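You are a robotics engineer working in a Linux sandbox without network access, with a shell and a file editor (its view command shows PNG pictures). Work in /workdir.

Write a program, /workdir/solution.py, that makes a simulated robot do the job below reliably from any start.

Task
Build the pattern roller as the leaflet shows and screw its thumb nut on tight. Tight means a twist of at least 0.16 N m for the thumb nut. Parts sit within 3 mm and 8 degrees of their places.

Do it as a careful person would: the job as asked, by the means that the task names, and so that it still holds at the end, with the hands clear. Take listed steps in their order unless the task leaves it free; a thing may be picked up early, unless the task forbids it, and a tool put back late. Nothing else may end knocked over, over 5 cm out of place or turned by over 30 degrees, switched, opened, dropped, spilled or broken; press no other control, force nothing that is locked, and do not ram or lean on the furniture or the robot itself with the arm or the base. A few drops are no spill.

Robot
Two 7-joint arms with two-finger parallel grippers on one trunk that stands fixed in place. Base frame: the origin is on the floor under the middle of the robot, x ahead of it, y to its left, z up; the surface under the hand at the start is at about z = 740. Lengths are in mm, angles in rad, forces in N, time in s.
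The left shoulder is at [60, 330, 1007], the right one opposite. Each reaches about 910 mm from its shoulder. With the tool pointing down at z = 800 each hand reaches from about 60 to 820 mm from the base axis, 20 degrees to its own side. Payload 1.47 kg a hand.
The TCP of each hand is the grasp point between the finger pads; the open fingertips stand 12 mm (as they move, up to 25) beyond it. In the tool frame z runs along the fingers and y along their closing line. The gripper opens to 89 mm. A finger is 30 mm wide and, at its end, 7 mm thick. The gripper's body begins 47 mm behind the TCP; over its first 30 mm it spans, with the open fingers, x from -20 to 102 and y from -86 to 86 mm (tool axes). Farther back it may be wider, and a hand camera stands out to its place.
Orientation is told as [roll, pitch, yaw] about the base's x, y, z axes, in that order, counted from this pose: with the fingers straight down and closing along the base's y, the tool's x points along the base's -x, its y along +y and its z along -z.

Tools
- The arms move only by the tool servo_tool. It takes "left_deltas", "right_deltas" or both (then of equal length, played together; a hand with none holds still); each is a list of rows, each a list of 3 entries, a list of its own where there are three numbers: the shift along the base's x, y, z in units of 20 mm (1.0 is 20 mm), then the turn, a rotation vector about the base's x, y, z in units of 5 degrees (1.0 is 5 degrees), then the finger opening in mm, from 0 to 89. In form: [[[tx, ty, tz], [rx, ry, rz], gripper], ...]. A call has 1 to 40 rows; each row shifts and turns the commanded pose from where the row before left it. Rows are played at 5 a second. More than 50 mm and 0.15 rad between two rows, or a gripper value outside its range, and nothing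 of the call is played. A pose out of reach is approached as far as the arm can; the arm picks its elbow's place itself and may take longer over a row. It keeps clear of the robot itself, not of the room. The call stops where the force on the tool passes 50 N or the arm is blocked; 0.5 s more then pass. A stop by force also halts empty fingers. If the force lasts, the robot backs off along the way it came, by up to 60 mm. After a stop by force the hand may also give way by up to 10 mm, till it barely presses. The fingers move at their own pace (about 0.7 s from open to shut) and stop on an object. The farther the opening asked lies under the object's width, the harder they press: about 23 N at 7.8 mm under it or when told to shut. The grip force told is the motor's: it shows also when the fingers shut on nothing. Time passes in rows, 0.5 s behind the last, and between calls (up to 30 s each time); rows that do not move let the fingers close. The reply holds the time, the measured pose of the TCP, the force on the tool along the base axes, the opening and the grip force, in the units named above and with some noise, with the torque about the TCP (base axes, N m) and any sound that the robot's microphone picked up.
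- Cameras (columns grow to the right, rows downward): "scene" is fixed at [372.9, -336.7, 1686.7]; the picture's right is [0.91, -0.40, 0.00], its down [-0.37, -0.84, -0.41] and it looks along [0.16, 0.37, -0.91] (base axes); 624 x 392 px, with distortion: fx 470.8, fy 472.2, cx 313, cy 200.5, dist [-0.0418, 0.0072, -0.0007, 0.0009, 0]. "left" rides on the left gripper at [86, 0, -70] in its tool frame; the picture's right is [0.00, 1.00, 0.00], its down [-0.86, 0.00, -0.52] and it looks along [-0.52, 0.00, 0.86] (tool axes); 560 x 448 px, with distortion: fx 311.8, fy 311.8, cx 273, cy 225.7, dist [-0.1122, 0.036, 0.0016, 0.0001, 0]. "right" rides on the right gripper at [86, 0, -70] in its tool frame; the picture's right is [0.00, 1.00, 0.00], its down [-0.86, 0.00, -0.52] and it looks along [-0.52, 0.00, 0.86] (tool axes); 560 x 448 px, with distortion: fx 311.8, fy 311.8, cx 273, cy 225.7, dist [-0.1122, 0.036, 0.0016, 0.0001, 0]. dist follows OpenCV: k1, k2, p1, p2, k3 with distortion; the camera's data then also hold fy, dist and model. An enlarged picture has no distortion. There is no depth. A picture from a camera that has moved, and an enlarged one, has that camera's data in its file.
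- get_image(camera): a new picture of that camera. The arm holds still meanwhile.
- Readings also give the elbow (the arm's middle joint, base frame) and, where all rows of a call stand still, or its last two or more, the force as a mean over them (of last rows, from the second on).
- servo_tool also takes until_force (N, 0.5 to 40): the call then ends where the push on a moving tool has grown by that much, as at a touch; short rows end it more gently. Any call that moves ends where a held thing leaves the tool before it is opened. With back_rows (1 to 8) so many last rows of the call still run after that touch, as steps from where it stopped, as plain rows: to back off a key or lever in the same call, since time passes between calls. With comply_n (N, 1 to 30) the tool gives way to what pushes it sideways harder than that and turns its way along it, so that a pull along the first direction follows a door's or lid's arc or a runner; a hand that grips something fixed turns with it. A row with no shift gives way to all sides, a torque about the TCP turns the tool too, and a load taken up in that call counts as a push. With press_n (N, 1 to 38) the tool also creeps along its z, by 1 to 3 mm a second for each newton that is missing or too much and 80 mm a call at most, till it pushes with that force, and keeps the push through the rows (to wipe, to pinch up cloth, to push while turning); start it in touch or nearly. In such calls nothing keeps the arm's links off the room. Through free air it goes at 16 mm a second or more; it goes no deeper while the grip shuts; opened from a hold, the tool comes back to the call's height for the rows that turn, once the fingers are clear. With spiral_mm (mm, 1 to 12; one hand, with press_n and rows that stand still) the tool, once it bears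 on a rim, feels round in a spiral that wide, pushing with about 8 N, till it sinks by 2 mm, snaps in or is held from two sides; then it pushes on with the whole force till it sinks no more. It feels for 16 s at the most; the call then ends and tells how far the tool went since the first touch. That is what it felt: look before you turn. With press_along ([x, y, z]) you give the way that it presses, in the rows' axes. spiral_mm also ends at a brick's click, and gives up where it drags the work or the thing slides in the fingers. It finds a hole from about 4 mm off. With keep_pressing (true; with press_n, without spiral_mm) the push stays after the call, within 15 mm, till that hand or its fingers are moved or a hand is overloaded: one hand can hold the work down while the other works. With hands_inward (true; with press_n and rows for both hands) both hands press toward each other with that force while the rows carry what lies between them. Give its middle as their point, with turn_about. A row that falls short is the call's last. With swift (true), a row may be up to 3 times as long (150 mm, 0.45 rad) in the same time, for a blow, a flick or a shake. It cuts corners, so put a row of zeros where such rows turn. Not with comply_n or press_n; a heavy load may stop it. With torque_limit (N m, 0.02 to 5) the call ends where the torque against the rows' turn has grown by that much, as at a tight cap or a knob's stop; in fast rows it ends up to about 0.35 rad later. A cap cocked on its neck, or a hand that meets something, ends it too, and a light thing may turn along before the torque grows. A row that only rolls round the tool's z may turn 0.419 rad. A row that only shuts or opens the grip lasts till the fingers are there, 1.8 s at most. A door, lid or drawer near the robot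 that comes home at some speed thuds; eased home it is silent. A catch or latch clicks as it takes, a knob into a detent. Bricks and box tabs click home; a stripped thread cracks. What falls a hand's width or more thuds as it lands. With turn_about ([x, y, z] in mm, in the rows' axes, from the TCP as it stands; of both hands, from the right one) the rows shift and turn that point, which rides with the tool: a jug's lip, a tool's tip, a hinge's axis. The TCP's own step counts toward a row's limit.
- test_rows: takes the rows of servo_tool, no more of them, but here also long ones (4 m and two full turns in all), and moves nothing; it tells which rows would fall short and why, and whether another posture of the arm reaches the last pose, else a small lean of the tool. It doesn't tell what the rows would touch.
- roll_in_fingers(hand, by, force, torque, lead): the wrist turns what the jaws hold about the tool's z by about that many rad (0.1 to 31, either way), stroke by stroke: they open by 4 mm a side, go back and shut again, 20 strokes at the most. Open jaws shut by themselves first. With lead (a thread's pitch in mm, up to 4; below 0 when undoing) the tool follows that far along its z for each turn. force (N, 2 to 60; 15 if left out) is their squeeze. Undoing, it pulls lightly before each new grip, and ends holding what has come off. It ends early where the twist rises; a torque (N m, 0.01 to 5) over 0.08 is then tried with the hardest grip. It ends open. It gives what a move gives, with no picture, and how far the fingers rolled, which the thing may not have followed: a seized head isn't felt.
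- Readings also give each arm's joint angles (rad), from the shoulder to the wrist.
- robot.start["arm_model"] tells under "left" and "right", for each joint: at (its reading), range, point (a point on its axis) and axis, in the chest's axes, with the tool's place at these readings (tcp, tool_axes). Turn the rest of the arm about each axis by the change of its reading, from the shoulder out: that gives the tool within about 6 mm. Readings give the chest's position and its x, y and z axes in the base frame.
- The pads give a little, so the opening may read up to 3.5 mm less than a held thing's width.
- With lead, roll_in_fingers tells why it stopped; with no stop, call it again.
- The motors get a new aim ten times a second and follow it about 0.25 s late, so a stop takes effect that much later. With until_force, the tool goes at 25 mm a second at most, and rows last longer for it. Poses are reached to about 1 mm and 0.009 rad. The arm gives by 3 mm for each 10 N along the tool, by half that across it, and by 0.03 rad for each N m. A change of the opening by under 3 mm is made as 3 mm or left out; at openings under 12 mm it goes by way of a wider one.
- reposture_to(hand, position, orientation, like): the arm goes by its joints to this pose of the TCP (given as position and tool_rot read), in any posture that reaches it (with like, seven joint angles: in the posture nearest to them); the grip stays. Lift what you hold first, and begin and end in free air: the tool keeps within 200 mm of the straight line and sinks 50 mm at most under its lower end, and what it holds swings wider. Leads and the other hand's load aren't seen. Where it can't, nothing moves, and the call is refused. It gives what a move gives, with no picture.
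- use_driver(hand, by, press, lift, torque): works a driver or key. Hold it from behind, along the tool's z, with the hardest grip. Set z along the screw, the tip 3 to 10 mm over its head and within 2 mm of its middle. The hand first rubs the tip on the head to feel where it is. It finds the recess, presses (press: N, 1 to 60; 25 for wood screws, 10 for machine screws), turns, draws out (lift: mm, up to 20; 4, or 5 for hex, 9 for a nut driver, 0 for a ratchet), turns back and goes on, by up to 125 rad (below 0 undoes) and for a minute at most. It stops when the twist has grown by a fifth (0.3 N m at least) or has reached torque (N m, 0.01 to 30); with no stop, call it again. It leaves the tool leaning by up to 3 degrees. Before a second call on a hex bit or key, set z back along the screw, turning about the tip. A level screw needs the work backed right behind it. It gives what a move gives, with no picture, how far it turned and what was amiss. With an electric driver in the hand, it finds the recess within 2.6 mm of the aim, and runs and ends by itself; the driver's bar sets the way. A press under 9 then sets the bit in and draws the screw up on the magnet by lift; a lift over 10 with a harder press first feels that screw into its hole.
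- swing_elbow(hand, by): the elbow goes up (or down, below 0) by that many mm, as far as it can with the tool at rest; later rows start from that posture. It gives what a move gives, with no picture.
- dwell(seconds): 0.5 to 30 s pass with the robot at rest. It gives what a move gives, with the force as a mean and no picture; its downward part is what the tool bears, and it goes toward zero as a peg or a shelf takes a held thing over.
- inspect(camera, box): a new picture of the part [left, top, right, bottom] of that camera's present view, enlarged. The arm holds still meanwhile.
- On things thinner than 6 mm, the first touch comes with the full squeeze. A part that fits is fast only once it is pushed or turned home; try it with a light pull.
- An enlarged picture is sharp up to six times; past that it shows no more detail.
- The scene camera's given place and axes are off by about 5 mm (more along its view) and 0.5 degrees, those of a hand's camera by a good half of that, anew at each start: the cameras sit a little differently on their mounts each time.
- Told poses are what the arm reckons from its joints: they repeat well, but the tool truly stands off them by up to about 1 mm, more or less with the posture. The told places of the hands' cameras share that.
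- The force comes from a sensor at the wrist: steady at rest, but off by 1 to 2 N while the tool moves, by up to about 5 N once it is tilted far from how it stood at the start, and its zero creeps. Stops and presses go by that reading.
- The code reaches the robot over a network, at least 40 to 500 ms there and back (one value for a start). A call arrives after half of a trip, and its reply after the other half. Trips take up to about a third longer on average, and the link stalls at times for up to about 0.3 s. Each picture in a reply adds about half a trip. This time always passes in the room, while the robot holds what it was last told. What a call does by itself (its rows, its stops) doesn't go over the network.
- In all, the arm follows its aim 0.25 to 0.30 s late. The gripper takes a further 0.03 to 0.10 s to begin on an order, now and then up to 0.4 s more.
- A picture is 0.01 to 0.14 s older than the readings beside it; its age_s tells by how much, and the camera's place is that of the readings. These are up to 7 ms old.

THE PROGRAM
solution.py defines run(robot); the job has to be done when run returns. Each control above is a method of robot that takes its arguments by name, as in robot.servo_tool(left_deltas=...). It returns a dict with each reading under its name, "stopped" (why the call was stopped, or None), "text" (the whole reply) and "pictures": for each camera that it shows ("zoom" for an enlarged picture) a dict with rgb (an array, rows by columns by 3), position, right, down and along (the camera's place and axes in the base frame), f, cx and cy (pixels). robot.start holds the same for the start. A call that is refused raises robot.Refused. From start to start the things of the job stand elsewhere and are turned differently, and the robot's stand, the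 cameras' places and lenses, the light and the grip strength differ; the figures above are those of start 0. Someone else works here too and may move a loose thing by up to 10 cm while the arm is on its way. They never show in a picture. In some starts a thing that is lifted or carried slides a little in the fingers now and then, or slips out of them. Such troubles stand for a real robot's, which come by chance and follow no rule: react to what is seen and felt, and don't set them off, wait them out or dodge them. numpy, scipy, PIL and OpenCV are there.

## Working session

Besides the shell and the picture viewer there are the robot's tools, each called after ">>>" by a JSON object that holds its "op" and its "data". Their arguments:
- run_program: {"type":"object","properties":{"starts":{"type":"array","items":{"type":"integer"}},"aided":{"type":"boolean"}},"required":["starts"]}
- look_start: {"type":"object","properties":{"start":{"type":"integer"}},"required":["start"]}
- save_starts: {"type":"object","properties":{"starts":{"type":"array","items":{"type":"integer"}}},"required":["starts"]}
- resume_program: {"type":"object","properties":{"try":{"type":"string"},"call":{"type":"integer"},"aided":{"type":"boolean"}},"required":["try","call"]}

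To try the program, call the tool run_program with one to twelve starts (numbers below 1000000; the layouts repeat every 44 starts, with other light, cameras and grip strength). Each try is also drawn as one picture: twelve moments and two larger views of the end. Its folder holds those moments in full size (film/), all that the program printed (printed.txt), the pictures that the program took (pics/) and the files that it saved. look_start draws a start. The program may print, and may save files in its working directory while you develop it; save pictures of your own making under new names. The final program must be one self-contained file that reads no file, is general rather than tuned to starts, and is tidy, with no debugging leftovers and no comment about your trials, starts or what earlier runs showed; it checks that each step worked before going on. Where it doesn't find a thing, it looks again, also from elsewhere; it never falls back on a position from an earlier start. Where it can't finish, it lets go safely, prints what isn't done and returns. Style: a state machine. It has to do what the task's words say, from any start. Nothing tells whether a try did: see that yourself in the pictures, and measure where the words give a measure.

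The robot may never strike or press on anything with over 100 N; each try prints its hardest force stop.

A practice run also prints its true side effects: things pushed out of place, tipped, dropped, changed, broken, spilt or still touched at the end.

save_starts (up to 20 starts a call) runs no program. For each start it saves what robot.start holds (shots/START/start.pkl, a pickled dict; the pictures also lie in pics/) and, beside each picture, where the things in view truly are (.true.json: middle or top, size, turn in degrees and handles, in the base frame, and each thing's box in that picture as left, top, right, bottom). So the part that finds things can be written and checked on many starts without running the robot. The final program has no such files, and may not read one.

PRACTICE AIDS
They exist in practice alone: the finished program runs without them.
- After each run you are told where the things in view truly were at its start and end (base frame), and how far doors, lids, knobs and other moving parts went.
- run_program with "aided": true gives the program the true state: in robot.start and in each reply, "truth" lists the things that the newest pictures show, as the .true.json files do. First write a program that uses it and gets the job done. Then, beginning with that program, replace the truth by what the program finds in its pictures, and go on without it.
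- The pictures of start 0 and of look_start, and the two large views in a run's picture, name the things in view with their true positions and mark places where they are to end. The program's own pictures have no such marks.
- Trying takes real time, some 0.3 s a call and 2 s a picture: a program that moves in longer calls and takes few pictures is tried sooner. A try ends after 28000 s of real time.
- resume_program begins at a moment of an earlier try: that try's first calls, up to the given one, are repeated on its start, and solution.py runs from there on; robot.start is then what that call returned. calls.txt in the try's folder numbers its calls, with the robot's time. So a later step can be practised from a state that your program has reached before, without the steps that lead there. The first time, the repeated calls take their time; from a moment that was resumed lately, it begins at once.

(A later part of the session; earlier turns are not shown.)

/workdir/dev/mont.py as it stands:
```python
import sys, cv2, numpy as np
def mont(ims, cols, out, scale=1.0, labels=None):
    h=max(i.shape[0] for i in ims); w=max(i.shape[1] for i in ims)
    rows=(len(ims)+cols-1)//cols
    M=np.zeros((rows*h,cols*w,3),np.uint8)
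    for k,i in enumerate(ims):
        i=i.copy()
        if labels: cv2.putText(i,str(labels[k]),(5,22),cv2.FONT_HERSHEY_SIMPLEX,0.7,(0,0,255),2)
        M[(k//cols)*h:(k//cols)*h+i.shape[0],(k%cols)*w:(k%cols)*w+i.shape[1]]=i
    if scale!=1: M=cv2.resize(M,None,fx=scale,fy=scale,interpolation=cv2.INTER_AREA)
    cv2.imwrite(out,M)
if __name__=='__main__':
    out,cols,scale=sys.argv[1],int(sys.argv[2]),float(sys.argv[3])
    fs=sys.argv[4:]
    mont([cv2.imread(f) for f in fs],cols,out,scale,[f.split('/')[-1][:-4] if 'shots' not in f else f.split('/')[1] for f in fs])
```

View /workdir/view/m1.png

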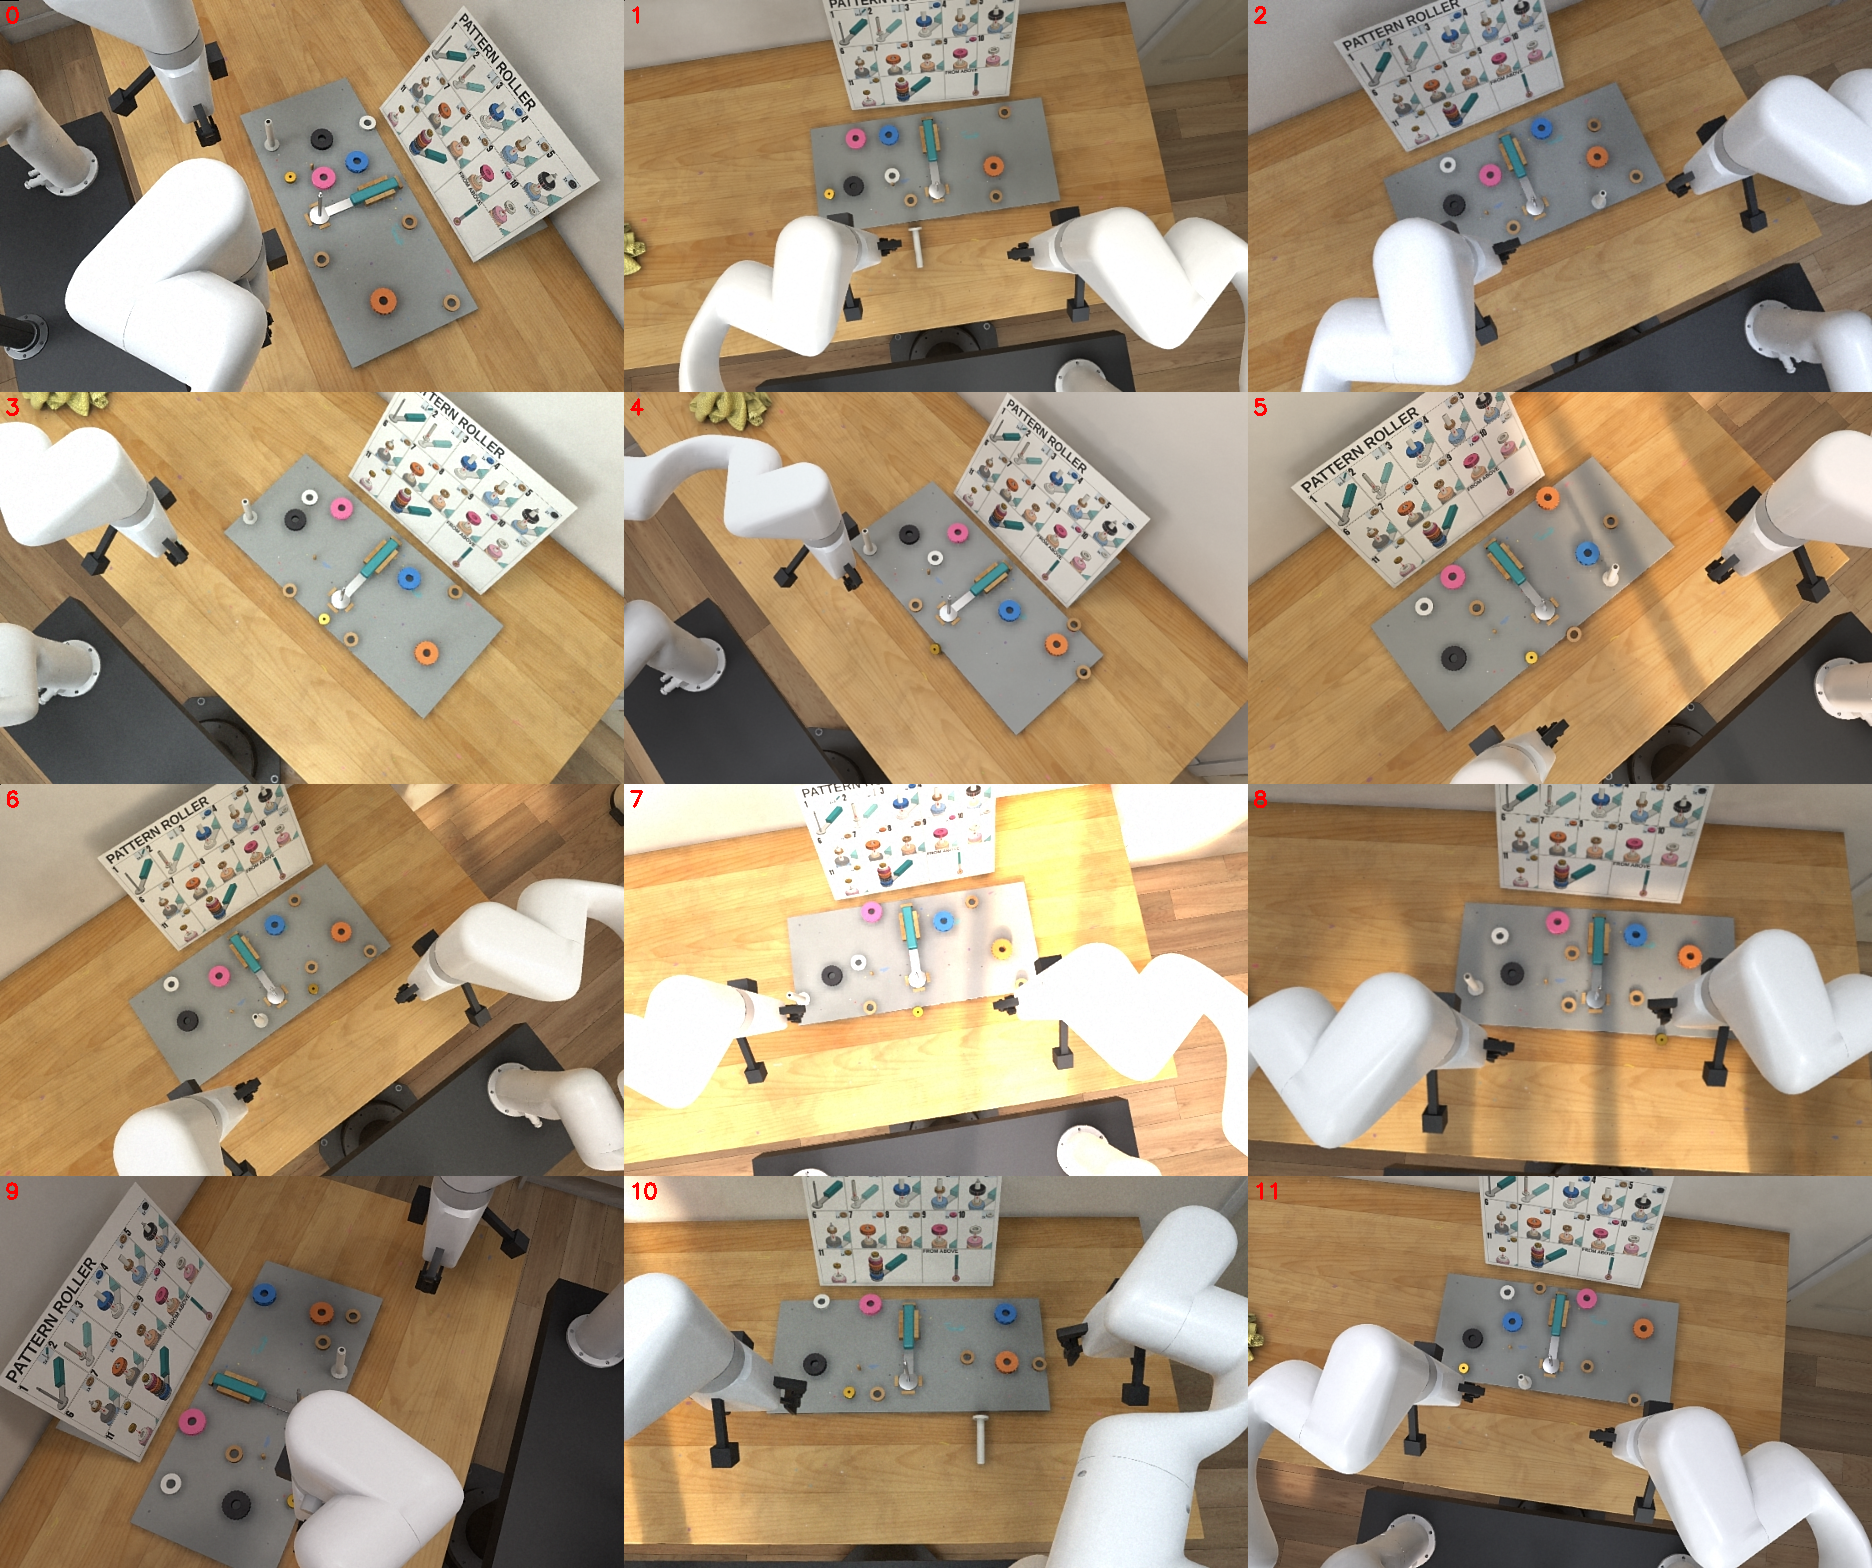

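```bash
cd /workdir && cat > dev/truth.py <<'E'
import json, glob
def truth(s):
    T=[]
    for c in ('scene','left','right'):
        for t in json.load(open(f'/workdir/shots/{s}/pics/000_{c}.true.json'))['things']:
            if not any(u['name']==t['name'] and u['centre']==t['centre'] for u in T): T.append(t)
    return T
if __name__=='__main__':
    import pickle
    for s in range(48):
        T=truth(s)
        d=pickle.load(open(f'/workdir/shots/{s}/start.pkl','rb'))
        print(s, 'L',d['left_position'],'R',d['right_position'],'cam',d['pictures']['scene']['position'])
        print('    ',' | '.join(f"{t['name'].replace(' pattern ring','').replace('wooden ','').replace('pattern roller ','').replace('grey work ','')} {[int(v) for v in t['centre']]}"+(f" y{t['yaw']:.0f} t{t['tilt']}" if t['tilt'] or 'frame' in t['name'] or 'board' in t['name'] else '') for t in sorted(T,key=lambda t:t['name'])))
E
python3 dev/truth.py
```

```text
0 L [375.9, 109.4, 1080.3] R [348.5, -178.7, 1103.0] cam [ 372.9 -336.7 1686.7]
     black [615, 167, 756] | blue [663, 82, 756] | end collar [731, 165, 753] | board [605, 0, 755] y-90 t0 | orange [575, -220, 756] | frame [617, 0, 807] y-90 t0 | pink [578, 75, 756] | roller core [505, 202, 799] | thumb nut [511, 105, 756] | spacer [698, -278, 753] | spacer [703, -92, 753] | spacer [498, -92, 753]
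1 L [448.9, 111.9, 1047.3] R [407.3, -219.8, 1086.2] cam [ 423.4  -35.2 1764.1]
     black [625, 160, 756] | blue [745, 54, 756] | end collar [638, 59, 753] | board [655, -50, 755] y-90 t0 | orange [625, -202, 756] | frame [667, -50, 807] y-90 t0 | pink [748, 140, 756] | roller core [448, 19, 752] y91 t95 | thumb nut [613, 223, 756] | spacer [568, 20, 753] | spacer [764, -254, 753] | spacer [548, -196, 753]
2 L [424.8, 183.7, 1072.0] R [410.3, -214.6, 1066.6] cam [ 351.1   68.6 1719.4]
     black [613, 223, 756] | blue [703, -39, 756] | end collar [710, 202, 753] | board [605, 50, 755] y-90 t0 | orange [583, -132, 756] | frame [616, 50, 807] y-90 t0 | pink [645, 118, 756] | roller core [484, -91, 799] | thumb nut [455, 298, 749] y-9 t18 | spacer [503, -197, 753] | spacer [660, -160, 753] | spacer [509, 116, 753]
3 L [390.9, 247.8, 1097.4] R [376.7, -575.4, 1094.6] cam [ 373.3 -114.6 1863.4]
     black [651, 206, 756] | blue [727, -81, 756] | end collar [715, 220, 753] | orange [625, -220, 756] | pink [746, 146, 756] | roller core [583, 288, 799] | thumb nut [525, -4, 756] | spacer [533, -78, 753] | spacer [776, -178, 753] | spacer [520, 98, 753]
4 L [422.3, 188.2, 1023.5] R [457.2, -659.2, 1016.9] cam [ 313.1 -234.4 1889.9]
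     black [644, 271, 756] | blue [698, -40, 756] | end collar [652, 179, 753] | board [655, 50, 755] y-90 t0 | orange [724, -171, 756] | frame [667, 50, 807] y-90 t0 | pink [740, 195, 756] | roller core [544, 304, 799] | thumb nut [507, 3, 751] y106 t46 | spacer [537, 115, 753] | spacer [791, -163, 753] | spacer [726, -257, 753]
5 L [398.3, 236.0, 1051.5] R [419.1, -196.8, 1073.7] cam [ 432.5  139.1 1730.3]
     black [625, 260, 756] | blue [622, -99, 756] | end collar [752, 244, 753] | board [655, 50, 755] y-90 t0 | orange [776, -113, 756] | frame [666, 50, 807] y-90 t0 | pink [765, 158, 756] | roller core [549, -102, 799] | thumb nut [524, 134, 756] | spacer [646, -186, 753] | spacer [679, 159, 753] | spacer [507, 35, 750] y159 t24
6 L [426.6, 179.4, 1082.3] R [400.1, -233.3, 1033.6] cam [ 414.2    5.9 1733. ]
     black [661, 212, 756] | blue [733, -102, 756] | end collar [762, 195, 753] | board [655, 0, 755] y-90 t0 | orange [618, -227, 756] | frame [667, 0, 807] y-90 t0 | pink [707, 86, 756] | roller core [555, 65, 799] | thumb nut [542, -84, 756] | spacer [535, -256, 753] | spacer [758, -182, 753] | spacer [590, -113, 753]
7 L [462.0, 267.9, 1022.7] R [415.5, -203.8, 1072.7] cam [ 379.5  -26.3 1763.1]
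     black [575, 210, 756] | blue [669, -87, 756] | end collar [598, 140, 753] | board [605, 0, 755] y-90 t0 | orange [575, -220, 756] | frame [617, 0, 807] y-90 t0 | pink [722, 90, 756] | roller core [528, 289, 799] | thumb nut [455, 11, 749] y60 t19 | spacer [482, 126, 753] | spacer [709, -166, 753] | spacer [479, -253, 753]
8 L [380.3, 264.2, 1067.2] R [455.3, -83.4, 1029.7] cam [ 327.2  110.7 1702.4]
     black [579, 235, 756] | blue [684, -33, 756] | end collar [665, 270, 753] | board [605, 50, 755] y-90 t0 | orange [641, -154, 756] | frame [616, 50, 807] y-90 t0 | pink [704, 143, 756] | roller core [543, 312, 799] | thumb nut [456, -93, 749] y-23 t21 | spacer [517, 108, 753] | spacer [634, 107, 753] | spacer [541, -38, 753]
9 L [471.8, 228.7, 1012.7] R [437.2, -152.0, 1053.7] cam [ 440.5  347.1 1677.1]
     black [625, 260, 756] | blue [758, -169, 756] | end collar [754, 270, 753] | board [655, 50, 755] y-90 t0 | orange [625, -170, 756] | frame [666, 50, 807] y-90 t0 | pink [771, 148, 756] | roller core [544, -59, 799] | thumb nut [530, 215, 756] | spacer [598, -107, 753] | spacer [669, 175, 753] | spacer [561, -189, 753]
10 L [380.6, 92.6, 1080.9] R [452.2, -410.6, 1079.6] cam [ 182.2 -162.1 1700.4]
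     black [575, 110, 756] | blue [698, -325, 756] | end collar [736, 108, 753] | board [605, -100, 755] y-90 t0 | orange [575, -320, 756] | pink [726, -9, 756] | roller core [401, -255, 752] y-90 t95 | thumb nut [507, 28, 756] | spacer [504, -33, 753] | spacer [589, -232, 753] | spacer [571, -393, 753]
11 L [411.7, 210.8, 1065.1] R [370.4, -127.1, 1090.7] cam [ 3.7030e+02 -4.0000e-01  1.7217e+03]
     black [575, 260, 756] | blue [632, 165, 756] | end collar [709, 191, 753] | board [605, 50, 755] y-90 t0 | orange [660, -171, 756] | frame [616, 50, 807] y-90 t0 | pink [720, -17, 756] | roller core [481, 109, 799] | thumb nut [495, 268, 756] | spacer [543, -41, 753] | spacer [733, 109, 753] | spacer [475, -169, 753]
12 L [449.0, 111.1, 1028.8] R [422.9, -187.7, 1016.4] cam [ 385.6 -321.2 1736.5]
     black [625, 210, 756] | blue [672, -67, 756] | end collar [769, 206, 753] | board [655, 0, 755] y-90 t0 | orange [634, -194, 756] | frame [667, 0, 807] y-90 t0 | pink [767, -86, 756] | roller core [554, 110, 799] | thumb nut [556, -128, 756] | spacer [699, -295, 753] | spacer [712, -172, 753] | spacer [528, -196, 753]
13 L [440.4, 141.1, 1026.9] R [428.6, -174.5, 1001.0] cam [ 342.4 -172.9 1732.9]
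     black [578, 166, 756] | blue [630, -88, 756] | end collar [690, 201, 753] | board [605, 0, 755] y-90 t0 | orange [605, -193, 756] | frame [617, 0, 807] y-90 t0 | pink [666, 69, 756] | roller core [480, 212, 799] | thumb nut [486, 151, 756] | spacer [493, 78, 753] | spacer [718, -190, 753] | spacer [667, -281, 753]
14 L [391.9, 245.8, 1074.7] R [438.0, -148.7, 1006.9] cam [ 385.   139.5 1714.6]
     black [651, 211, 756] | blue [674, -64, 756] | end collar [728, 266, 753] | board [655, 50, 755] y-90 t0 | orange [625, -170, 756] | frame [666, 50, 807] y-90 t0 | pink [739, 129, 756] | roller core [537, -91, 799] | thumb nut [567, 256, 756] | spacer [528, 66, 753] | spacer [736, -51, 753] | spacer [541, 126, 753]
15 L [360.5, 154.5, 1100.6] R [438.0, -151.8, 1064.0] cam [ 393.6   53.9 1725.8]
     black [665, 172, 756] | blue [656, -86, 756] | end collar [684, 263, 753] | board [605, 50, 755] y-90 t0 | orange [656, -174, 756] | frame [616, 50, 807] y-90 t0 | pink [577, 189, 756] | roller core [548, -9, 799] | thumb nut [503, -116, 756] | spacer [583, -212, 753] | spacer [743, -61, 753] | spacer [462, -26, 752] y-124 t32
16 L [376.4, 108.8, 1068.6] R [355.9, -163.2, 1095.0] cam [ 362.5 -175.3 1734.1]
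     black [567, -133, 756] | blue [660, -131, 756] | end collar [570, 146, 753] | board [605, -50, 755] y-90 t0 | orange [694, -245, 756] | frame [617, -50, 807] y-90 t0 | pink [603, 20, 756] | roller core [477, 132, 799] | thumb nut [510, 9, 756] | spacer [459, -110, 751] y76 t26 | spacer [737, 77, 753] | spacer [601, -316, 753]
17 L [459.3, 256.4, 1028.8] R [435.3, -158.5, 1052.8] cam [ 389.4  -64.6 1752.2]
     black [625, 260, 756] | blue [741, -101, 756] | end collar [630, 183, 753] | board [655, 50, 755] y-90 t0 | orange [656, -39, 756] | frame [666, 50, 807] y-90 t0 | pink [732, 136, 756] | roller core [558, 143, 799] | thumb nut [538, 232, 756] | spacer [531, -49, 753] | spacer [723, -13, 753] | spacer [763, -223, 753]
18 L [437.9, 149.2, 1063.7] R [407.8, -218.9, 1073.0] cam [ 262.  -150.2 1688.8]
     black [575, 210, 756] | blue [703, 98, 756] | end collar [733, 183, 753] | board [605, 0, 755] y-90 t0 | orange [596, -221, 756] | frame [617, 0, 807] y-90 t0 | pink [613, 69, 756] | roller core [467, -113, 799] | thumb nut [455, 5, 749] y13 t19 | spacer [518, 82, 753] | spacer [660, -210, 753] | spacer [471, -55, 753]
19 L [379.6, 95.2, 1086.0] R [415.9, -202.8, 1070.0] cam [ 318.   -63.2 1738.3]
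     black [584, 125, 756] | blue [668, -136, 756] | end collar [719, 158, 753] | board [605, -50, 755] y-90 t0 | orange [579, -131, 756] | frame [617, -50, 807] y-90 t0 | pink [653, 26, 756] | roller core [471, 118, 799] | thumb nut [534, 14, 756] | spacer [490, -153, 753] | spacer [582, -231, 753] | spacer [664, -344, 753]
20 L [370.3, 127.7, 1093.2] R [424.0, -185.5, 1081.1] cam [ 314.1  -72.3 1726. ]
     black [708, 219, 756] | blue [690, -83, 756] | end collar [719, 149, 753] | board [605, 0, 755] y-90 t0 | orange [575, -220, 756] | frame [617, 0, 807] y-90 t0 | pink [650, 91, 756] | roller core [397, -212, 752] y-89 t95 | thumb nut [479, 209, 756] | spacer [528, -124, 753] | spacer [641, -187, 753] | spacer [462, 102, 753] y-42 t35
21 L [350.0, 606.3, 1101.2] R [419.2, -196.2, 1075.0] cam [ 341.9  -78.5 1816.4]
     black [668, 254, 756] | blue [776, -139, 756] | end collar [688, 122, 753] | orange [625, -170, 756] | pink [766, 190, 756] | roller core [559, 284, 799] | thumb nut [548, 176, 756] | spacer [718, -223, 753] | spacer [772, -36, 753] | spacer [509, -156, 751] y-156 t26
22 L [421.5, 191.4, 1056.8] R [360.5, -153.0, 1097.4] cam [ 415.4   -9.4 1746.7]
     black [640, 169, 756] | blue [759, -184, 756] | end collar [773, 171, 753] | orange [646, -260, 756] | pink [714, 96, 756] | roller core [448, -178, 752] y-92 t95 | thumb nut [568, 238, 756] | spacer [577, 35, 753] | spacer [641, 6, 753] | spacer [566, -128, 753]
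23 L [365.9, 139.5, 1082.1] R [440.8, -233.8, 1008.5] cam [ 285.3 -416.3 1990.9]
     black [625, 160, 756] | blue [736, -156, 756] | end collar [697, 14, 753] | board [655, -50, 755] y-90 t0 | orange [616, -274, 756] | frame [667, -50, 807] y-90 t0 | pink [725, 93, 756] | roller core [544, 198, 799] | thumb nut [564, -202, 756] | spacer [557, 72, 753] | spacer [715, -231, 753] | spacer [512, 6, 752] y11 t32
24 L [419.3, 194.9, 1022.3] R [490.0, -110.8, 1050.6] cam [ 367.8  159.6 1717.2]
     black [575, 260, 756] | blue [607, -46, 756] | end collar [647, 246, 753] | board [605, 50, 755] y-90 t0 | orange [655, -160, 756] | frame [617, 50, 807] y-90 t0 | pink [680, 167, 756] | roller core [544, 321, 799] | thumb nut [507, 143, 756] | spacer [482, -29, 753] | spacer [691, -28, 753] | spacer [578, -206, 753]
25 L [379.7, 96.5, 1094.8] R [379.0, -265.1, 1089.9] cam [ 328.5 -189.  1719.8]
     black [607, 135, 756] | blue [730, -213, 756] | end collar [700, 12, 753] | board [605, -50, 755] y-90 t0 | orange [575, -270, 756] | frame [617, -50, 807] y-90 t0 | pink [650, -128, 756] | roller core [514, 10, 799] | thumb nut [552, -213, 756] | spacer [502, -216, 753] | spacer [660, -238, 753] | spacer [679, -340, 753]
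26 L [380.8, 90.6, 1100.4] R [411.8, -211.4, 1060.5] cam [  46.2  899.6 1510.6]
     black [613, 130, 756] | blue [585, -123, 756] | end collar [724, 214, 753] | board [605, 0, 755] y-90 t0 | orange [575, -220, 756] | frame [617, 0, 807] y-90 t0 | pink [693, 118, 756] | roller core [531, 94, 799] | thumb nut [458, -4, 752] y58 t51 | spacer [704, -295, 753] | spacer [682, -220, 753] | spacer [482, -79, 753]
27 L [423.5, 187.0, 1017.8] R [407.4, -219.7, 1060.6] cam [ 433.6  -31.9 1747.3]
     black [630, 193, 756] | blue [675, -71, 756] | end collar [773, 214, 753] | board [655, 0, 755] y-90 t0 | orange [630, -179, 756] | frame [667, 0, 807] y-90 t0 | pink [745, 85, 756] | roller core [438, 126, 752] y-89 t95 | thumb nut [568, 88, 756] | spacer [600, -79, 753] | spacer [754, -222, 753] | spacer [510, -167, 752] y-104 t30
28 L [389.2, 46.1, 1096.2] R [429.1, -288.6, 1052.2] cam [ 440.8   93.5 1711.5]
     black [631, 129, 756] | blue [669, -210, 756] | end collar [641, 26, 753] | board [655, -100, 755] y-90 t0 | orange [625, -320, 756] | frame [667, -100, 807] y-90 t0 | pink [756, -27, 756] | roller core [523, -60, 799] | thumb nut [532, 152, 756] | spacer [578, -185, 753] | spacer [784, -252, 753] | spacer [661, -412, 753] y-135 t35
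29 L [390.8, 28.0, 1072.7] R [445.0, -441.4, 1021.1] cam [ 308.9 -291.2 1727.3]
     black [733, 120, 756] | blue [630, -174, 756] | end collar [587, -36, 753] | board [605, -100, 755] y-90 t0 | orange [581, -284, 756] | frame [617, -100, 807] y-90 t0 | pink [570, 55, 756] | roller core [474, -55, 799] | thumb nut [486, 160, 756] | spacer [625, -407, 753] | spacer [718, -286, 753] | spacer [529, -220, 753]
30 L [419.1, 196.2, 1040.1] R [428.7, -174.5, 1010.8] cam [ 242.9 -380.  2037.9]
     black [579, 128, 756] | blue [730, -113, 756] | end collar [734, 150, 753] | board [605, -50, 755] y-90 t0 | orange [706, -214, 756] | frame [617, -50, 807] y-90 t0 | pink [702, 36, 756] | roller core [528, 197, 799] | thumb nut [451, -40, 753] y-82 t90 | spacer [682, -317, 753] | spacer [584, -131, 753] | spacer [466, 20, 753]
31 L [454.9, 236.8, 1014.1] R [533.5, -83.7, 1024.6] cam [ 435.8  536.4 1581.9]
     black [625, 310, 756] | blue [702, 13, 756] | end collar [715, 320, 753] | board [655, 100, 755] y-90 t0 | orange [625, -120, 756] | frame [666, 100, 807] y-90 t0 | pink [735, 208, 756] | roller core [540, 300, 799] | thumb nut [556, 23, 756] | spacer [649, -193, 753] | spacer [742, -85, 753] | spacer [612, 179, 753]
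32 L [405.3, 223.1, 1077.7] R [364.8, -142.0, 1080.9] cam [ 217.8   11.9 1678.4]
     black [575, 210, 756] | blue [685, -82, 756] | end collar [665, 220, 753] | board [605, 0, 755] y-90 t0 | orange [725, -158, 756] | frame [617, 0, 807] y-90 t0 | pink [684, 91, 756] | roller core [508, 188, 799] | thumb nut [456, 78, 749] y119 t20 | spacer [479, 15, 753] | spacer [608, -224, 753] | spacer [501, -61, 753]
33 L [441.6, 138.8, 1032.5] R [406.3, -220.9, 1033.2] cam [ 427.9   18.4 1741.6]
     black [625, 210, 756] | blue [703, -149, 756] | end collar [715, 220, 753] | board [655, 0, 755] y-90 t0 | orange [619, -148, 756] | frame [667, 0, 807] y-90 t0 | pink [732, 133, 756] | roller core [550, -158, 799] | thumb nut [547, 54, 756] | spacer [510, 145, 751] y178 t27 | spacer [789, -137, 753] | spacer [635, -313, 752] y-35 t32
34 L [408.6, 217.5, 1028.1] R [428.4, -176.2, 1028.8] cam [ 318.4   71.7 1725.2]
     black [623, 257, 756] | blue [652, -127, 756] | end collar [639, 128, 753] | board [605, 50, 755] y-90 t0 | orange [719, -60, 756] | frame [616, 50, 807] y-90 t0 | pink [705, 141, 756] | roller core [544, 138, 799] | thumb nut [489, 190, 756] | spacer [477, -68, 753] | spacer [725, -131, 753] | spacer [472, -12, 753]
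35 L [445.8, 673.0, 1040.9] R [531.6, -235.5, 1000.1] cam [ 333.9  165.7 1863.5]
     black [637, 224, 756] | blue [723, -88, 756] | end collar [747, 276, 753] | board [655, 50, 755] y-90 t0 | orange [645, -47, 756] | frame [666, 50, 807] y-90 t0 | pink [696, 134, 756] | roller core [551, 131, 799] | thumb nut [564, 293, 756] | spacer [525, -156, 753] | spacer [761, -163, 753] | spacer [650, -231, 753]
36 L [375.1, 112.4, 1078.1] R [421.4, -191.3, 1014.9] cam [ 337.6  170.9 1693. ]
     black [595, 83, 756] | blue [630, -156, 756] | end collar [665, 170, 753] | board [605, -50, 755] y-90 t0 | orange [621, -249, 756] | frame [617, -50, 807] y-90 t0 | pink [686, 109, 756] | roller core [467, 126, 799] | thumb nut [505, 35, 756] | spacer [497, -118, 753] | spacer [733, -207, 753] | spacer [481, -306, 753]
37 L [454.0, 663.2, 1090.8] R [428.6, -174.4, 1043.8] cam [ 221.5  378.3 1853.3]
     black [581, 168, 756] | blue [650, -81, 756] | end collar [688, 219, 753] | board [605, 0, 755] y-90 t0 | orange [575, -220, 756] | frame [617, 0, 807] y-90 t0 | pink [696, 122, 756] | roller core [481, -91, 799] | thumb nut [558, 264, 756] | spacer [528, 57, 753] | spacer [718, -117, 753] | spacer [460, -237, 752] y77 t29
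38 L [461.5, 31.1, 1004.9] R [459.8, -421.2, 1040.7] cam [ 404.   152.5 1676. ]
     black [694, 108, 756] | blue [779, -239, 756] | end collar [761, -38, 753] | board [655, -100, 755] y-90 t0 | orange [650, -306, 756] | frame [667, -100, 807] y-90 t0 | pink [695, 6, 756] | roller core [525, -248, 799] | thumb nut [565, 166, 756] | spacer [585, 12, 753] | spacer [718, -225, 753] | spacer [629, -414, 752] y-178 t30
39 L [379.1, 99.2, 1079.6] R [419.3, -196.4, 1028.6] cam [ 354.4  196.  1704. ]
     black [595, 146, 756] | blue [705, -171, 756] | end collar [665, 170, 753] | board [605, -50, 755] y-90 t0 | orange [575, -270, 756] | frame [617, -50, 807] y-90 t0 | pink [700, 105, 756] | roller core [542, 35, 799] | thumb nut [487, 196, 756] | spacer [687, -283, 753] | spacer [640, -224, 753] | spacer [478, -135, 753]
40 L [452.1, 98.8, 1024.6] R [422.7, -187.4, 1075.6] cam [ 350.2  134.5 1732.7]
     black [583, 189, 756] | blue [725, -152, 756] | end collar [715, 189, 753] | board [605, 0, 755] y-90 t0 | orange [595, -226, 756] | frame [617, 0, 807] y-90 t0 | pink [679, 90, 756] | roller core [552, -111, 799] | thumb nut [476, -180, 756] | spacer [697, -277, 753] | spacer [671, -84, 753] | spacer [477, -56, 753]
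41 L [467.7, 258.2, 1012.9] R [438.7, -148.6, 1049.2] cam [ 384.7 -146.4 1722. ]
     black [621, 222, 756] | blue [705, -37, 756] | end collar [685, 121, 753] | board [655, 50, 755] y-90 t0 | orange [625, -170, 756] | frame [666, 50, 807] y-90 t0 | pink [776, 179, 756] | roller core [521, 271, 799] | thumb nut [517, -76, 756] | spacer [554, 110, 753] | spacer [777, -69, 753] | spacer [694, -214, 753]
42 L [440.0, 143.5, 1033.0] R [452.0, -269.7, 1021.1] cam [ 374.5  -72.5 1729.7]
     black [575, 160, 756] | blue [697, -165, 756] | end collar [645, 153, 753] | board [605, -50, 755] y-90 t0 | orange [686, -270, 756] | frame [617, -50, 807] y-90 t0 | pink [645, 75, 756] | roller core [551, -109, 799] | thumb nut [454, 82, 749] y-26 t18 | spacer [518, -236, 753] | spacer [571, -209, 753] | spacer [486, -180, 753]
43 L [403.1, 227.2, 1101.9] R [535.5, -271.5, 1010.7] cam [ 432.2 -206.  1742.1]
     black [643, 219, 756] | blue [631, 135, 756] | end collar [776, 112, 753] | board [655, 50, 755] y-90 t0 | orange [708, -127, 756] | frame [666, 50, 807] y-90 t0 | pink [681, -13, 756] | roller core [535, 317, 799] | thumb nut [522, -45, 756] | spacer [676, -256, 753] | spacer [616, -103, 753] | spacer [608, -31, 753]
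44 L [439.8, 143.4, 1063.5] R [462.8, -255.1, 1023.5] cam [  88.5  -56.4 2026. ]
     black [615, 167, 756] | blue [663, 82, 756] | end collar [731, 165, 753] | board [605, 0, 755] y-90 t0 | orange [575, -220, 756] | frame [617, 0, 807] y-90 t0 | pink [578, 75, 756] | roller core [505, 202, 799] | thumb nut [511, 105, 756] | spacer [698, -278, 753] | spacer [703, -92, 753] | spacer [498, -92, 753]
45 L [433.8, 160.6, 1006.4] R [411.6, -211.5, 1088.6] cam [ 384.2  -30.8 1757.6]
     black [625, 160, 756] | blue [745, 54, 756] | end collar [638, 59, 753] | board [655, -50, 755] y-90 t0 | orange [625, -202, 756] | frame [667, -50, 807] y-90 t0 | pink [748, 140, 756] | roller core [448, 19, 752] y91 t95 | thumb nut [613, 223, 756] | spacer [568, 20, 753] | spacer [764, -254, 753] | spacer [548, -196, 753]
46 L [430.9, 168.9, 1076.1] R [417.5, -199.5, 1066.3] cam [ 218.6   36.5 1681.3]
     black [613, 223, 756] | blue [703, -39, 756] | end collar [710, 202, 753] | board [605, 50, 755] y-90 t0 | orange [583, -132, 756] | frame [616, 50, 807] y-90 t0 | pink [645, 118, 756] | roller core [484, -91, 799] | thumb nut [455, 298, 749] y-9 t18 | spacer [503, -197, 753] | spacer [660, -160, 753] | spacer [509, 116, 753]
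47 L [392.7, 244.2, 1078.7] R [440.4, -141.5, 1024.6] cam [ 386.2  -89.  1742. ]
     black [651, 206, 756] | blue [727, -81, 756] | end collar [715, 220, 753] | board [655, 0, 755] y-90 t0 | orange [625, -220, 756] | frame [667, 0, 807] y-90 t0 | pink [746, 146, 756] | roller core [583, 288, 799] | thumb nut [525, -4, 756] | spacer [533, -78, 753] | spacer [776, -178, 753] | spacer [520, 98, 753]
```

```bash
cd /workdir && cat > dev/base.py <<'E'
import numpy as np, cv2, pickle
from scipy.spatial.transform import Rotation as Rot
R0=np.diag([-1.,1.,-1.])
def rpy2R(r): return Rot.from_euler('xyz',r).as_matrix()@R0
def Rz(a): return Rot.from_euler('z',a,degrees=True).as_matrix()
def Ry(a): return Rot.from_euler('y',a,degrees=True).as_matrix()
def Rx(a): return Rot.from_euler('x',a,degrees=True).as_matrix()
class B:
    def __init__(s,robot):
        s.r=robot; s.last=dict(robot.start); s.g={'left':89,'right':89}; s.n=0
    def pose(s,h): return np.array(s.last[h+'_position'],float), rpy2R(s.last[h+'_tool_rot'])
    def up(s,o):
        s.last.update(o); return o
    def move(s,h,p=None,R=None,g=None,step=40,ast=0.14,tail=0,**kw):
        p0,Ra=s.pose(h)
        p=p0 if p is None else np.array(p,float); R=Ra if R is None else R
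        if g is not None: s.g[h]=g
        rv=Rot.from_matrix(R@Ra.T).as_rotvec()
        n=int(max(1,np.ceil(np.linalg.norm(p-p0)/step),np.ceil(np.linalg.norm(rv)/ast)))
        rows=[[list((p-p0)/n/20),list(np.degrees(rv)/n/5),s.g[h]]]*n+[[[0,0,0],[0,0,0],s.g[h]]]*tail
        for i in range(0,len(rows),40):
            o=s.up(s.r.servo_tool(**{h+'_deltas':rows[i:i+40]},**kw))
            if o['stopped']: print('STOP',o['stopped']); break
        return o
    def save(s,name,pic):
        pickle.dump(pic,open(name+'.pkl','wb'))
E
cat dev/base.py > solution.py; cat >> solution.py <<'E'
def run(robot):
    b=B(robot)
    o=robot.inspect(camera='scene',box=[190,0,400,120]); print(o['text']); print({k:(v if k!='rgb' else v.shape) for k,v in o['pictures']['zoom'].items()})
    o=robot.inspect(camera='scene',box=[190,0,300,60])
    o=robot.inspect(camera='scene',box=[290,0,400,60])
    o=robot.inspect(camera='scene',box=[190,50,300,110])
    o=robot.inspect(camera='scene',box=[290,50,400,110])
    o=b.move('right',[400,-400,1050],R0)
    print(o['text'], o['pictures'].keys())
    o=b.move('left',[700,0,1020],Ry(-20)@R0)
    print(o['text'])
    o=robot.get_image(camera='left'); print(o['text'])
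    for bx in ([100,150,280,300],[260,150,440,300],[100,250,280,400],[260,250,440,400]):
        o=robot.inspect(camera='left',box=bx)
    print({k:(v if k!='rgb' else v.shape) for k,v in o['pictures']['zoom'].items()})
    o=b.move('left',[580,-50,920],R0)
    o=robot.get_image(camera='left')
    o=robot.inspect(camera='left',box=[180,100,380,300])
    o=b.move('left',[620,120,850],R0)
    o=robot.get_image(camera='left')
    o=robot.inspect(camera='left',box=[180,100,380,300])
    print(robot.start.get('truth'))
E
```

```text
(no output)
```

>>> {"op": "run_program", "data": {"starts": [1], "aided": true}}

```text
start 1: the program ran to its end; ended at 15 s after 18 calls; force stops 0; side effects: none; picture: runs/005_start1/film.png
truly, at the start (base frame, mm): roller core middle [448.0, 19.0, 752.0], turned 91.0 degrees; blue pattern ring middle [745.0, 54.0, 756.0], turned 51.0 degrees; wooden spacer middle [568.0, 20.0, 753.0], turned -123.0 degrees; black pattern ring middle [625.0, 160.0, 756.0], turned -90.0 degrees; wooden spacer middle [764.0, -254.0, 753.0], turned -121.0 degrees; orange pattern ring middle [625.0, -202.0, 756.0], turned -118.0 degrees; wooden spacer middle [548.0, -196.0, 753.0], turned 89.0 degrees; pink pattern ring middle [748.0, 140.0, 756.0], turned 62.0 degrees; end collar middle [638.0, 59.0, 753.0], turned 12.0 degrees; thumb nut middle [613.0, 223.0, 756.0], turned 31.0 degrees; grey work board middle [655.0, -50.0, 755.0], turned -90.0 degrees; pattern roller frame middle [667.0, -50.0, 807.0], turned -90.0 degrees
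truly, at the end (base frame, mm): roller core middle [448.0, 19.0, 752.0], turned 91.0 degrees; blue pattern ring middle [745.0, 54.0, 756.0], turned 51.0 degrees; wooden spacer middle [568.0, 20.0, 753.0], turned -123.0 degrees; black pattern ring middle [625.0, 160.0, 756.0], turned -90.0 degrees; wooden spacer middle [764.0, -254.0, 753.0], turned -121.0 degrees; orange pattern ring middle [625.0, -202.0, 756.0], turned -118.0 degrees; wooden spacer middle [548.0, -196.0, 753.0], turned 89.0 degrees; pink pattern ring middle [748.0, 140.0, 756.0], turned 62.0 degrees; end collar middle [638.0, 59.0, 753.0], turned 12.0 degrees; thumb nut middle [613.0, 223.0, 756.0], turned 31.0 degrees; pattern roller frame middle [667.0, -50.0, 807.0], turned -90.0 degrees; grey work board middle [655.0, -50.0, 755.0], turned -90.0 degrees; leaflet middle [917.0, -70.0, 873.0], turned -93.0 degrees
4, -2.55]
left_elbow: [253.9, 221.1, 1203.8]
right_position: [399.5, -400.0, 1050.4]
right_tool_rot: [0.0, 0.0, 0.0]
right_wrist_force: [0.1, 0.2, -0.1]
right_ft_torque: [-0.02, 0.03, 0.0]
right_finger_gap: 88.8
right_finger_force: 0.1
right_joint angles: [1.121, -0.902, -0.869, 2.183, -0.644, 1.628, -2.698]
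right_elbow: [4.9, -535.1, 1215.0]
left joints allow a turn about the tool's z of: [0.524, -5.934]
chest position: [0.1, 0.1, 1006.9]
chest axes: [[1.0, 0.0, 0.0], [0.0, 1.0, 0.0], [0.0, 0.0, 1.0]]
taken
{'position': array([ 594.4,   -0. , 1057.1]), 'right': array([ 0.0017,  1.    , -0.0027]), 'down': array([0.6262, 0.001 , 0.7797]), 'along': array([ 0.7797, -0.0031, -0.6262]), 'f': 867.2, 'cx': 52.3, 'cy': -67.8, 'age_s': 0.027, 'rgb': (445, 560, 3)}
[{'name': 'roller core', 'centre': [448.0, 19.0, 752.0], 'size': [34.0, 34.0, 100.0], 'yaw': 91.0, 'tilt': 95, 'foot_top_z': [727.0, 778.0]}, {'name': 'blue pattern ring', 'centre': [745.0, 54.0, 756.0], 'size': [52.0, 52.0, 14.0], 'yaw': 51.0, 'tilt': 0, 'foot_top_z': [749.0, 763.0]}, {'name': 'wooden spacer', 'centre': [568.0, 20.0, 753.0], 'size': [32.0, 32.0, 9.0], 'yaw': -123.0, 'tilt': 0, 'foot_top_z': [749.0, 758.0]}, {'name': 'black pattern ring', 'centre': [625.0, 160.0, 756.0], 'size': [52.0, 52.0, 14.0], 'yaw': -90.0, 'tilt': 0, 'foot_top_z': [749.0, 763.0]}, {'name': 'wooden spacer', 'centre': [764.0, -254.0, 753.0], 'size': [32.0, 32.0, 9.0], 'yaw': -121.0, 'tilt': 0, 'foot_top_z': [749.0, 758.0]}, {'name': 'orange pattern ring', 'centre': [625.0, -202.0, 756.0], 'size': [52.0, 52.0, 14.0], 'yaw': -118.0, 'tilt': 0, 'foot_top_z': [749.0, 763.0]}, {'name': 'wooden spacer', 'centre': [548.0, -196.0, 753.0], 'size': [32.0, 32.0, 9.0], 'yaw': 89.0, 'tilt': 0, 'foot_top_z': [749.0, 758.0]}, {'name': 'pink pattern ring', 'centre': [748.0, 140.0, 756.0], 'size': [52.0, 52.0, 14.0], 'yaw': 62.0, 'tilt': 0, 'foot_top_z': [749.0, 763.0]}, {'name': 'end collar', 'centre': [638.0, 59.0, 753.0], 'size': [38.0, 38.0, 9.0], 'yaw': 12.0, 'tilt': 0, 'foot_top_z': [749.0, 758.0]}, {'name': 'thumb nut', 'centre': [613.0, 223.0, 756.0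], 'size': [26.0, 26.0, 14.0], 'yaw': 31.0, 'tilt': 0, 'foot_top_z': [749.0, 763.0]}, {'name': 'grey work board', 'centre': [655.0, -50.0, 755.0], 'size': [620.0, 280.0, 31.0], 'yaw': -90.0, 'tilt': 0, 'foot_top_z': [740.0, 771.0]}, {'name': 'pattern roller frame', 'centre': [667.0, -50.0, 807.0], 'size': [44.0, 207.0, 116.0], 'yaw': -90.0, 'tilt': 0, 'foot_top_z': [749.0, 865.0]}]
```

```bash
cd /workdir && ls runs/005_start1 runs/005_start1/*/; cat runs/005_start1/calls.txt; head -c 5000 runs/005_start1/printed.txt
```

```text
runs/005_start1:
calls.txt
film
film.png
pics
printed.txt
solution.py

runs/005_start1/film/:
00_0s.png
01_0s.png
02_7s.png
03_7s.png
04_7s.png
05_7s.png
06_14s.png
07_14s.png
08_14s.png
09_14s.png
10_15s.png
11_15s.png

runs/005_start1/pics/:
000_left.json
000_left.png
000_right.json
000_right.png
000_scene.json
000_scene.png
001_zoom.json
001_zoom.png
002_zoom.json
002_zoom.png
003_zoom.json
003_zoom.png
004_zoom.json
004_zoom.png
005_zoom.json
005_zoom.png
009_left.json
009_left.png
010_zoom.json
010_zoom.png
011_zoom.json
011_zoom.png
012_zoom.json
012_zoom.png
013_zoom.json
013_zoom.png
015_left.json
015_left.png
016_zoom.json
016_zoom.png
019_left.json
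019_left.png
020_zoom.json
020_zoom.png
1 0.1 s inspect
2 0.5 s inspect
3 0.9 s inspect
4 1.3 s inspect
5 1.8 s inspect
6 3.7 s servo_tool
7 6.7 s servo_tool
8 7.0 s get_image
9 7.4 s inspect
10 7.8 s inspect
11 8.2 s inspect
12 8.7 s inspect
13 10.8 s servo_tool
14 11.0 s get_image
15 11.4 s inspect
16 14.2 s servo_tool
17 14.4 s get_image
18 14.8 s inspect
2.93 times; it has an f, cx and cy of its own
{'position': array([ 423.4,  -35.2, 1764.1]), 'right': array([-0.1374, -0.9905,  0.    ]), 'down': array([-0.9812,  0.1361, -0.1365]), 'along': array([ 0.1352, -0.0188, -0.9906]), 'f': 1173.8, 'cx': 366.2, 'cy': 605.8, 'age_s': 0.111, 'rgb': (388, 624, 3)}
t: 3.7
left_position: [448.9, 111.9, 1047.3]
left_tool_rot: [0.0, 0.0, 0.0]
left_wrist_force: [-0.1, 0.3, -0.1]
left_ft_torque: [-0.04, -0.03, 0.0]
left_finger_gap: 88.8
left_finger_force: 0.1
left_joint angles: [0.476, -0.113, 0.033, 1.936, 0.003, 1.319, -2.634]
left_elbow: [76.2, 320.1, 1304.1]
right_position: [399.3, -400.3, 1050.1]
right_tool_rot: [0.004, 0.0, 0.0]
right_wrist_force: [0.1, 0.4, 0.0]
right_ft_torque: [-0.06, 0.02, 0.01]
right_finger_gap: 88.8
right_finger_force: 0.1
right_joint angles: [1.119, -0.904, -0.871, 2.183, -0.644, 1.628, -2.7]
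right_elbow: [5.1, -536.1, 1215.0]
right joints allow a turn about the tool's z of: [6.283, -1.047]
chest position: [0.1, 0.2, 1006.9]
chest axes: [[1.0, 0.0, 0.0], [0.0, 1.0, -0.0001], [0.0, 0.0001, 1.0]] dict_keys([])
t: 6.7
left_position: [700.2, 0.5, 1020.6]
left_tool_rot: [-0.002, -0.351, 0.0]
left_wrist_force: [-0.1, 0.1, 0.0]
left_ft_torque: [-0.01, -0.01, 0.0]
left_finger_gap: 88.8
left_finger_force: 0.1
left_joint angles: [0.506, 0.668, 0.033, 1.051, -0.215, 1.124, -2.55]
left_elbow: [253.9, 221.1, 1203.8]
right_position: [399.5, -400.0, 1050.4]
right_tool_rot: [0.0, 0.0, 0.0]
right_wrist_force: [0.1, 0.2, -0.1]
right_ft_torque: [-0.02, 0.03, 0.0]
right_finger_gap: 88.8
right_finger_force: 0.1
right_joint angles: [1.121, -0.902, -0.869, 2.183, -0.644, 1.628, -2.698]
right_elbow: [4.9, -535.1, 1215.0]
left joints allow a turn about the tool's z of: [0.524, -5.934]
chest position: [0.1, 0.1, 1006.9]
chest axes: [[1.0, 0.0, 0.0], [0.0, 1.0, 0.0], [0.0, 0.0, 1.0]]
taken
{'position': array([ 594.4,   -0. , 1057.1]), 'right': array([ 0.0017,  1.    , -0.0027]), 'down': array([0.6262, 0.001 , 0.7797]), 'along': array([ 0.7797, -0.0031, -0.6262]), 'f': 867.2, 'cx': 52.3, 'cy': -67.8, 'age_s': 0.027, 'rgb': (445, 560, 3)}
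[{'name': 'roller core', 'centre': [448.0, 19.0, 752.0], 'size': [34.0, 34.0, 100.0], 'yaw': 91.0, 'tilt': 95, 'foot_top_z': [727.0, 778.0]}, {'name': 'blue pattern ring', 'centre': [745.0, 54.0, 756.0], 'size': [52.0, 52.0, 14.0], 'yaw': 51.0, 'tilt': 0, 'foot_top_z': [749.0, 763.0]}, {'name': 'wooden spacer', 'centre': [568.0, 20.0, 753.0], 'size': [32.0, 32.0, 9.0], 'yaw': -123.0, 'tilt': 0, 'foot_top_z': [749.0, 758.0]}, {'name': 'black pattern ring', 'centre': [625.0, 160.0, 756.0], 'size': [52.0, 52.0, 14.0], 'yaw': -90.0, 'tilt': 0, 'foot_top_z': [749.0, 763.0]}, {'name': 'wooden spacer', 'centre': [764.0, -254.0, 753.0], 'size': [32.0, 32.0, 9.0], 'yaw': -121.0, 'tilt': 0, 'foot_top_z': [749.0, 758.0]}, {'name': 'orange pattern ring', 'centre': [625.0, -202.0, 756.0], 'size': [52.0, 52.0, 14.0], 'yaw': -118.0, 'tilt': 0, 'foot_top_z': [749.0, 763.0]}, {'name': 'wooden spacer', 'centre': [548.0, -196.0, 753.0], 'size': [32.0, 32.0, 9.0], 'yaw': 89.0, 'tilt': 0, 'foot_top_z': [749.0, 758.0]}, {'name': 'pink pattern ring', 'centre': [748.0, 140.0, 756.0], 'size': [52.0, 52.0, 14.0], 'yaw': 62.0, 'tilt': 0, 'foot_top_z': [749.0, 763.0]}, {'name': 'end collar', 'centre': [638.0, 59.0, 753.0], 'size': [38.0, 38.0, 9.0], 'yaw': 12.0, 'tilt': 0, 'foot_top_z': [749.0, 758.0]}, {'name': 'thumb nut', 'centre': [613.0, 223.0, 756.0], 'size': [26.0, 26.0, 14.0], 'yaw': 31.0, 'tilt': 0, 'foot_top_z': [749.0, 763.0]}, {'name': 'grey work board', 'centre': [655.0, -50.0, 755.0], 'size': [620.0, 280.0, 31.0], 'yaw': -90.0, 'tilt': 0, 'foot_top_z': [740.0, 771.0]}, {'name': 'pattern roller frame', 'centre': [667.0, -50.0, 807.0], 'size': [44.0, 207.0, 116.0], 'yaw': -90.0, 'tilt': 0, 'foot_top_z': [749.0, 865.0]}]
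```

View /workdir/runs/005_start1/film.png

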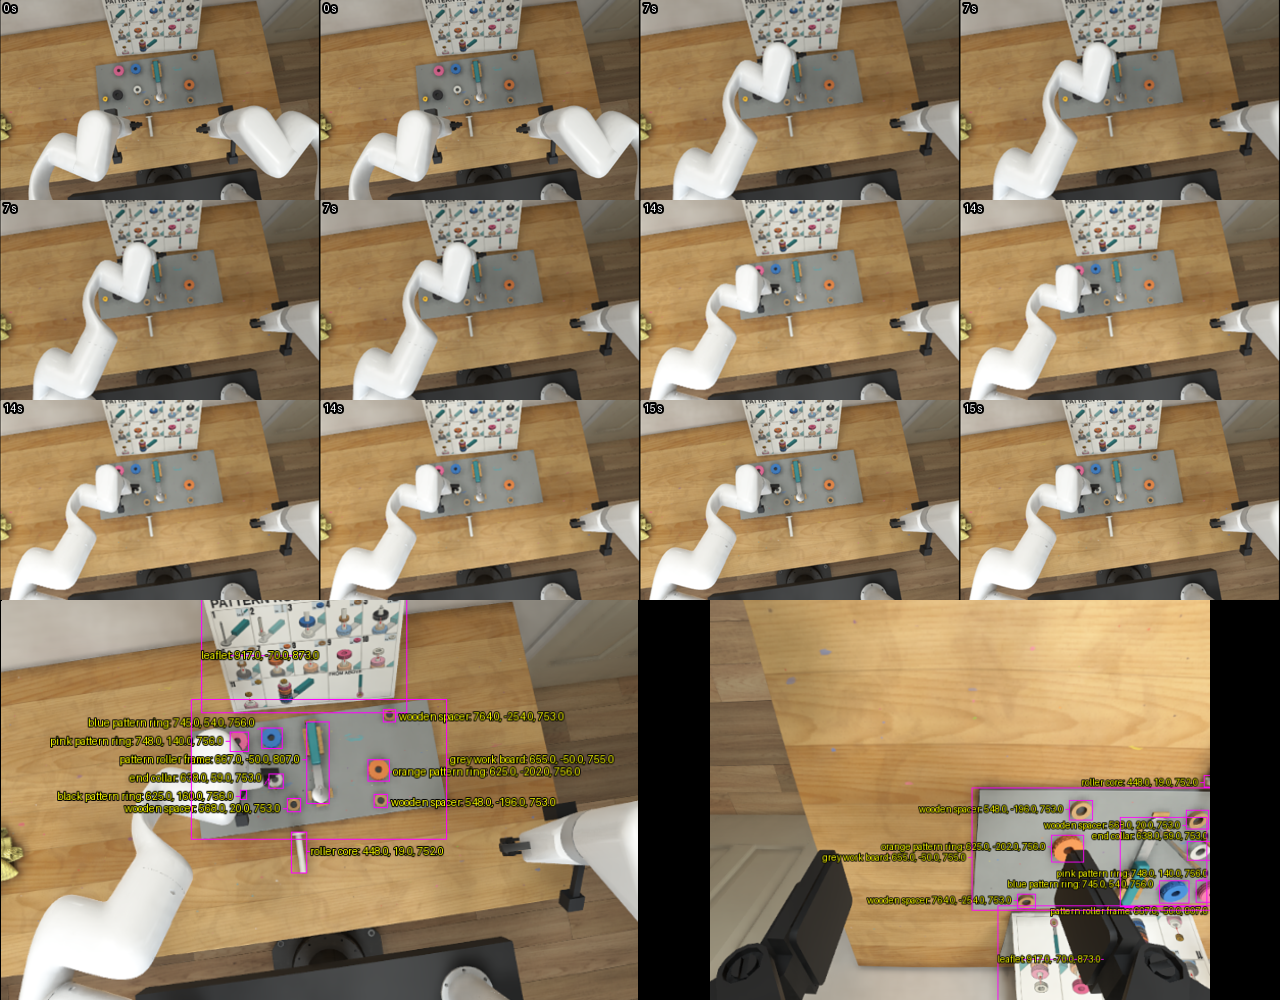

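```bash
cd /workdir && P=runs/005_start1/pics; python3 dev/mont.py view/m1.png 2 1.4 $P/002_zoom.png $P/003_zoom.png $P/004_zoom.png $P/005_zoom.png; python3 dev/mont.py view/m2.png 3 1 $P/009_left.png $P/010_zoom.png $P/011_zoom.png $P/012_zoom.png $P/013_zoom.png $P/015_left.png $P/016_zoom.png $P/019_left.png $P/020_zoom.png
```

```text
(no output)
```

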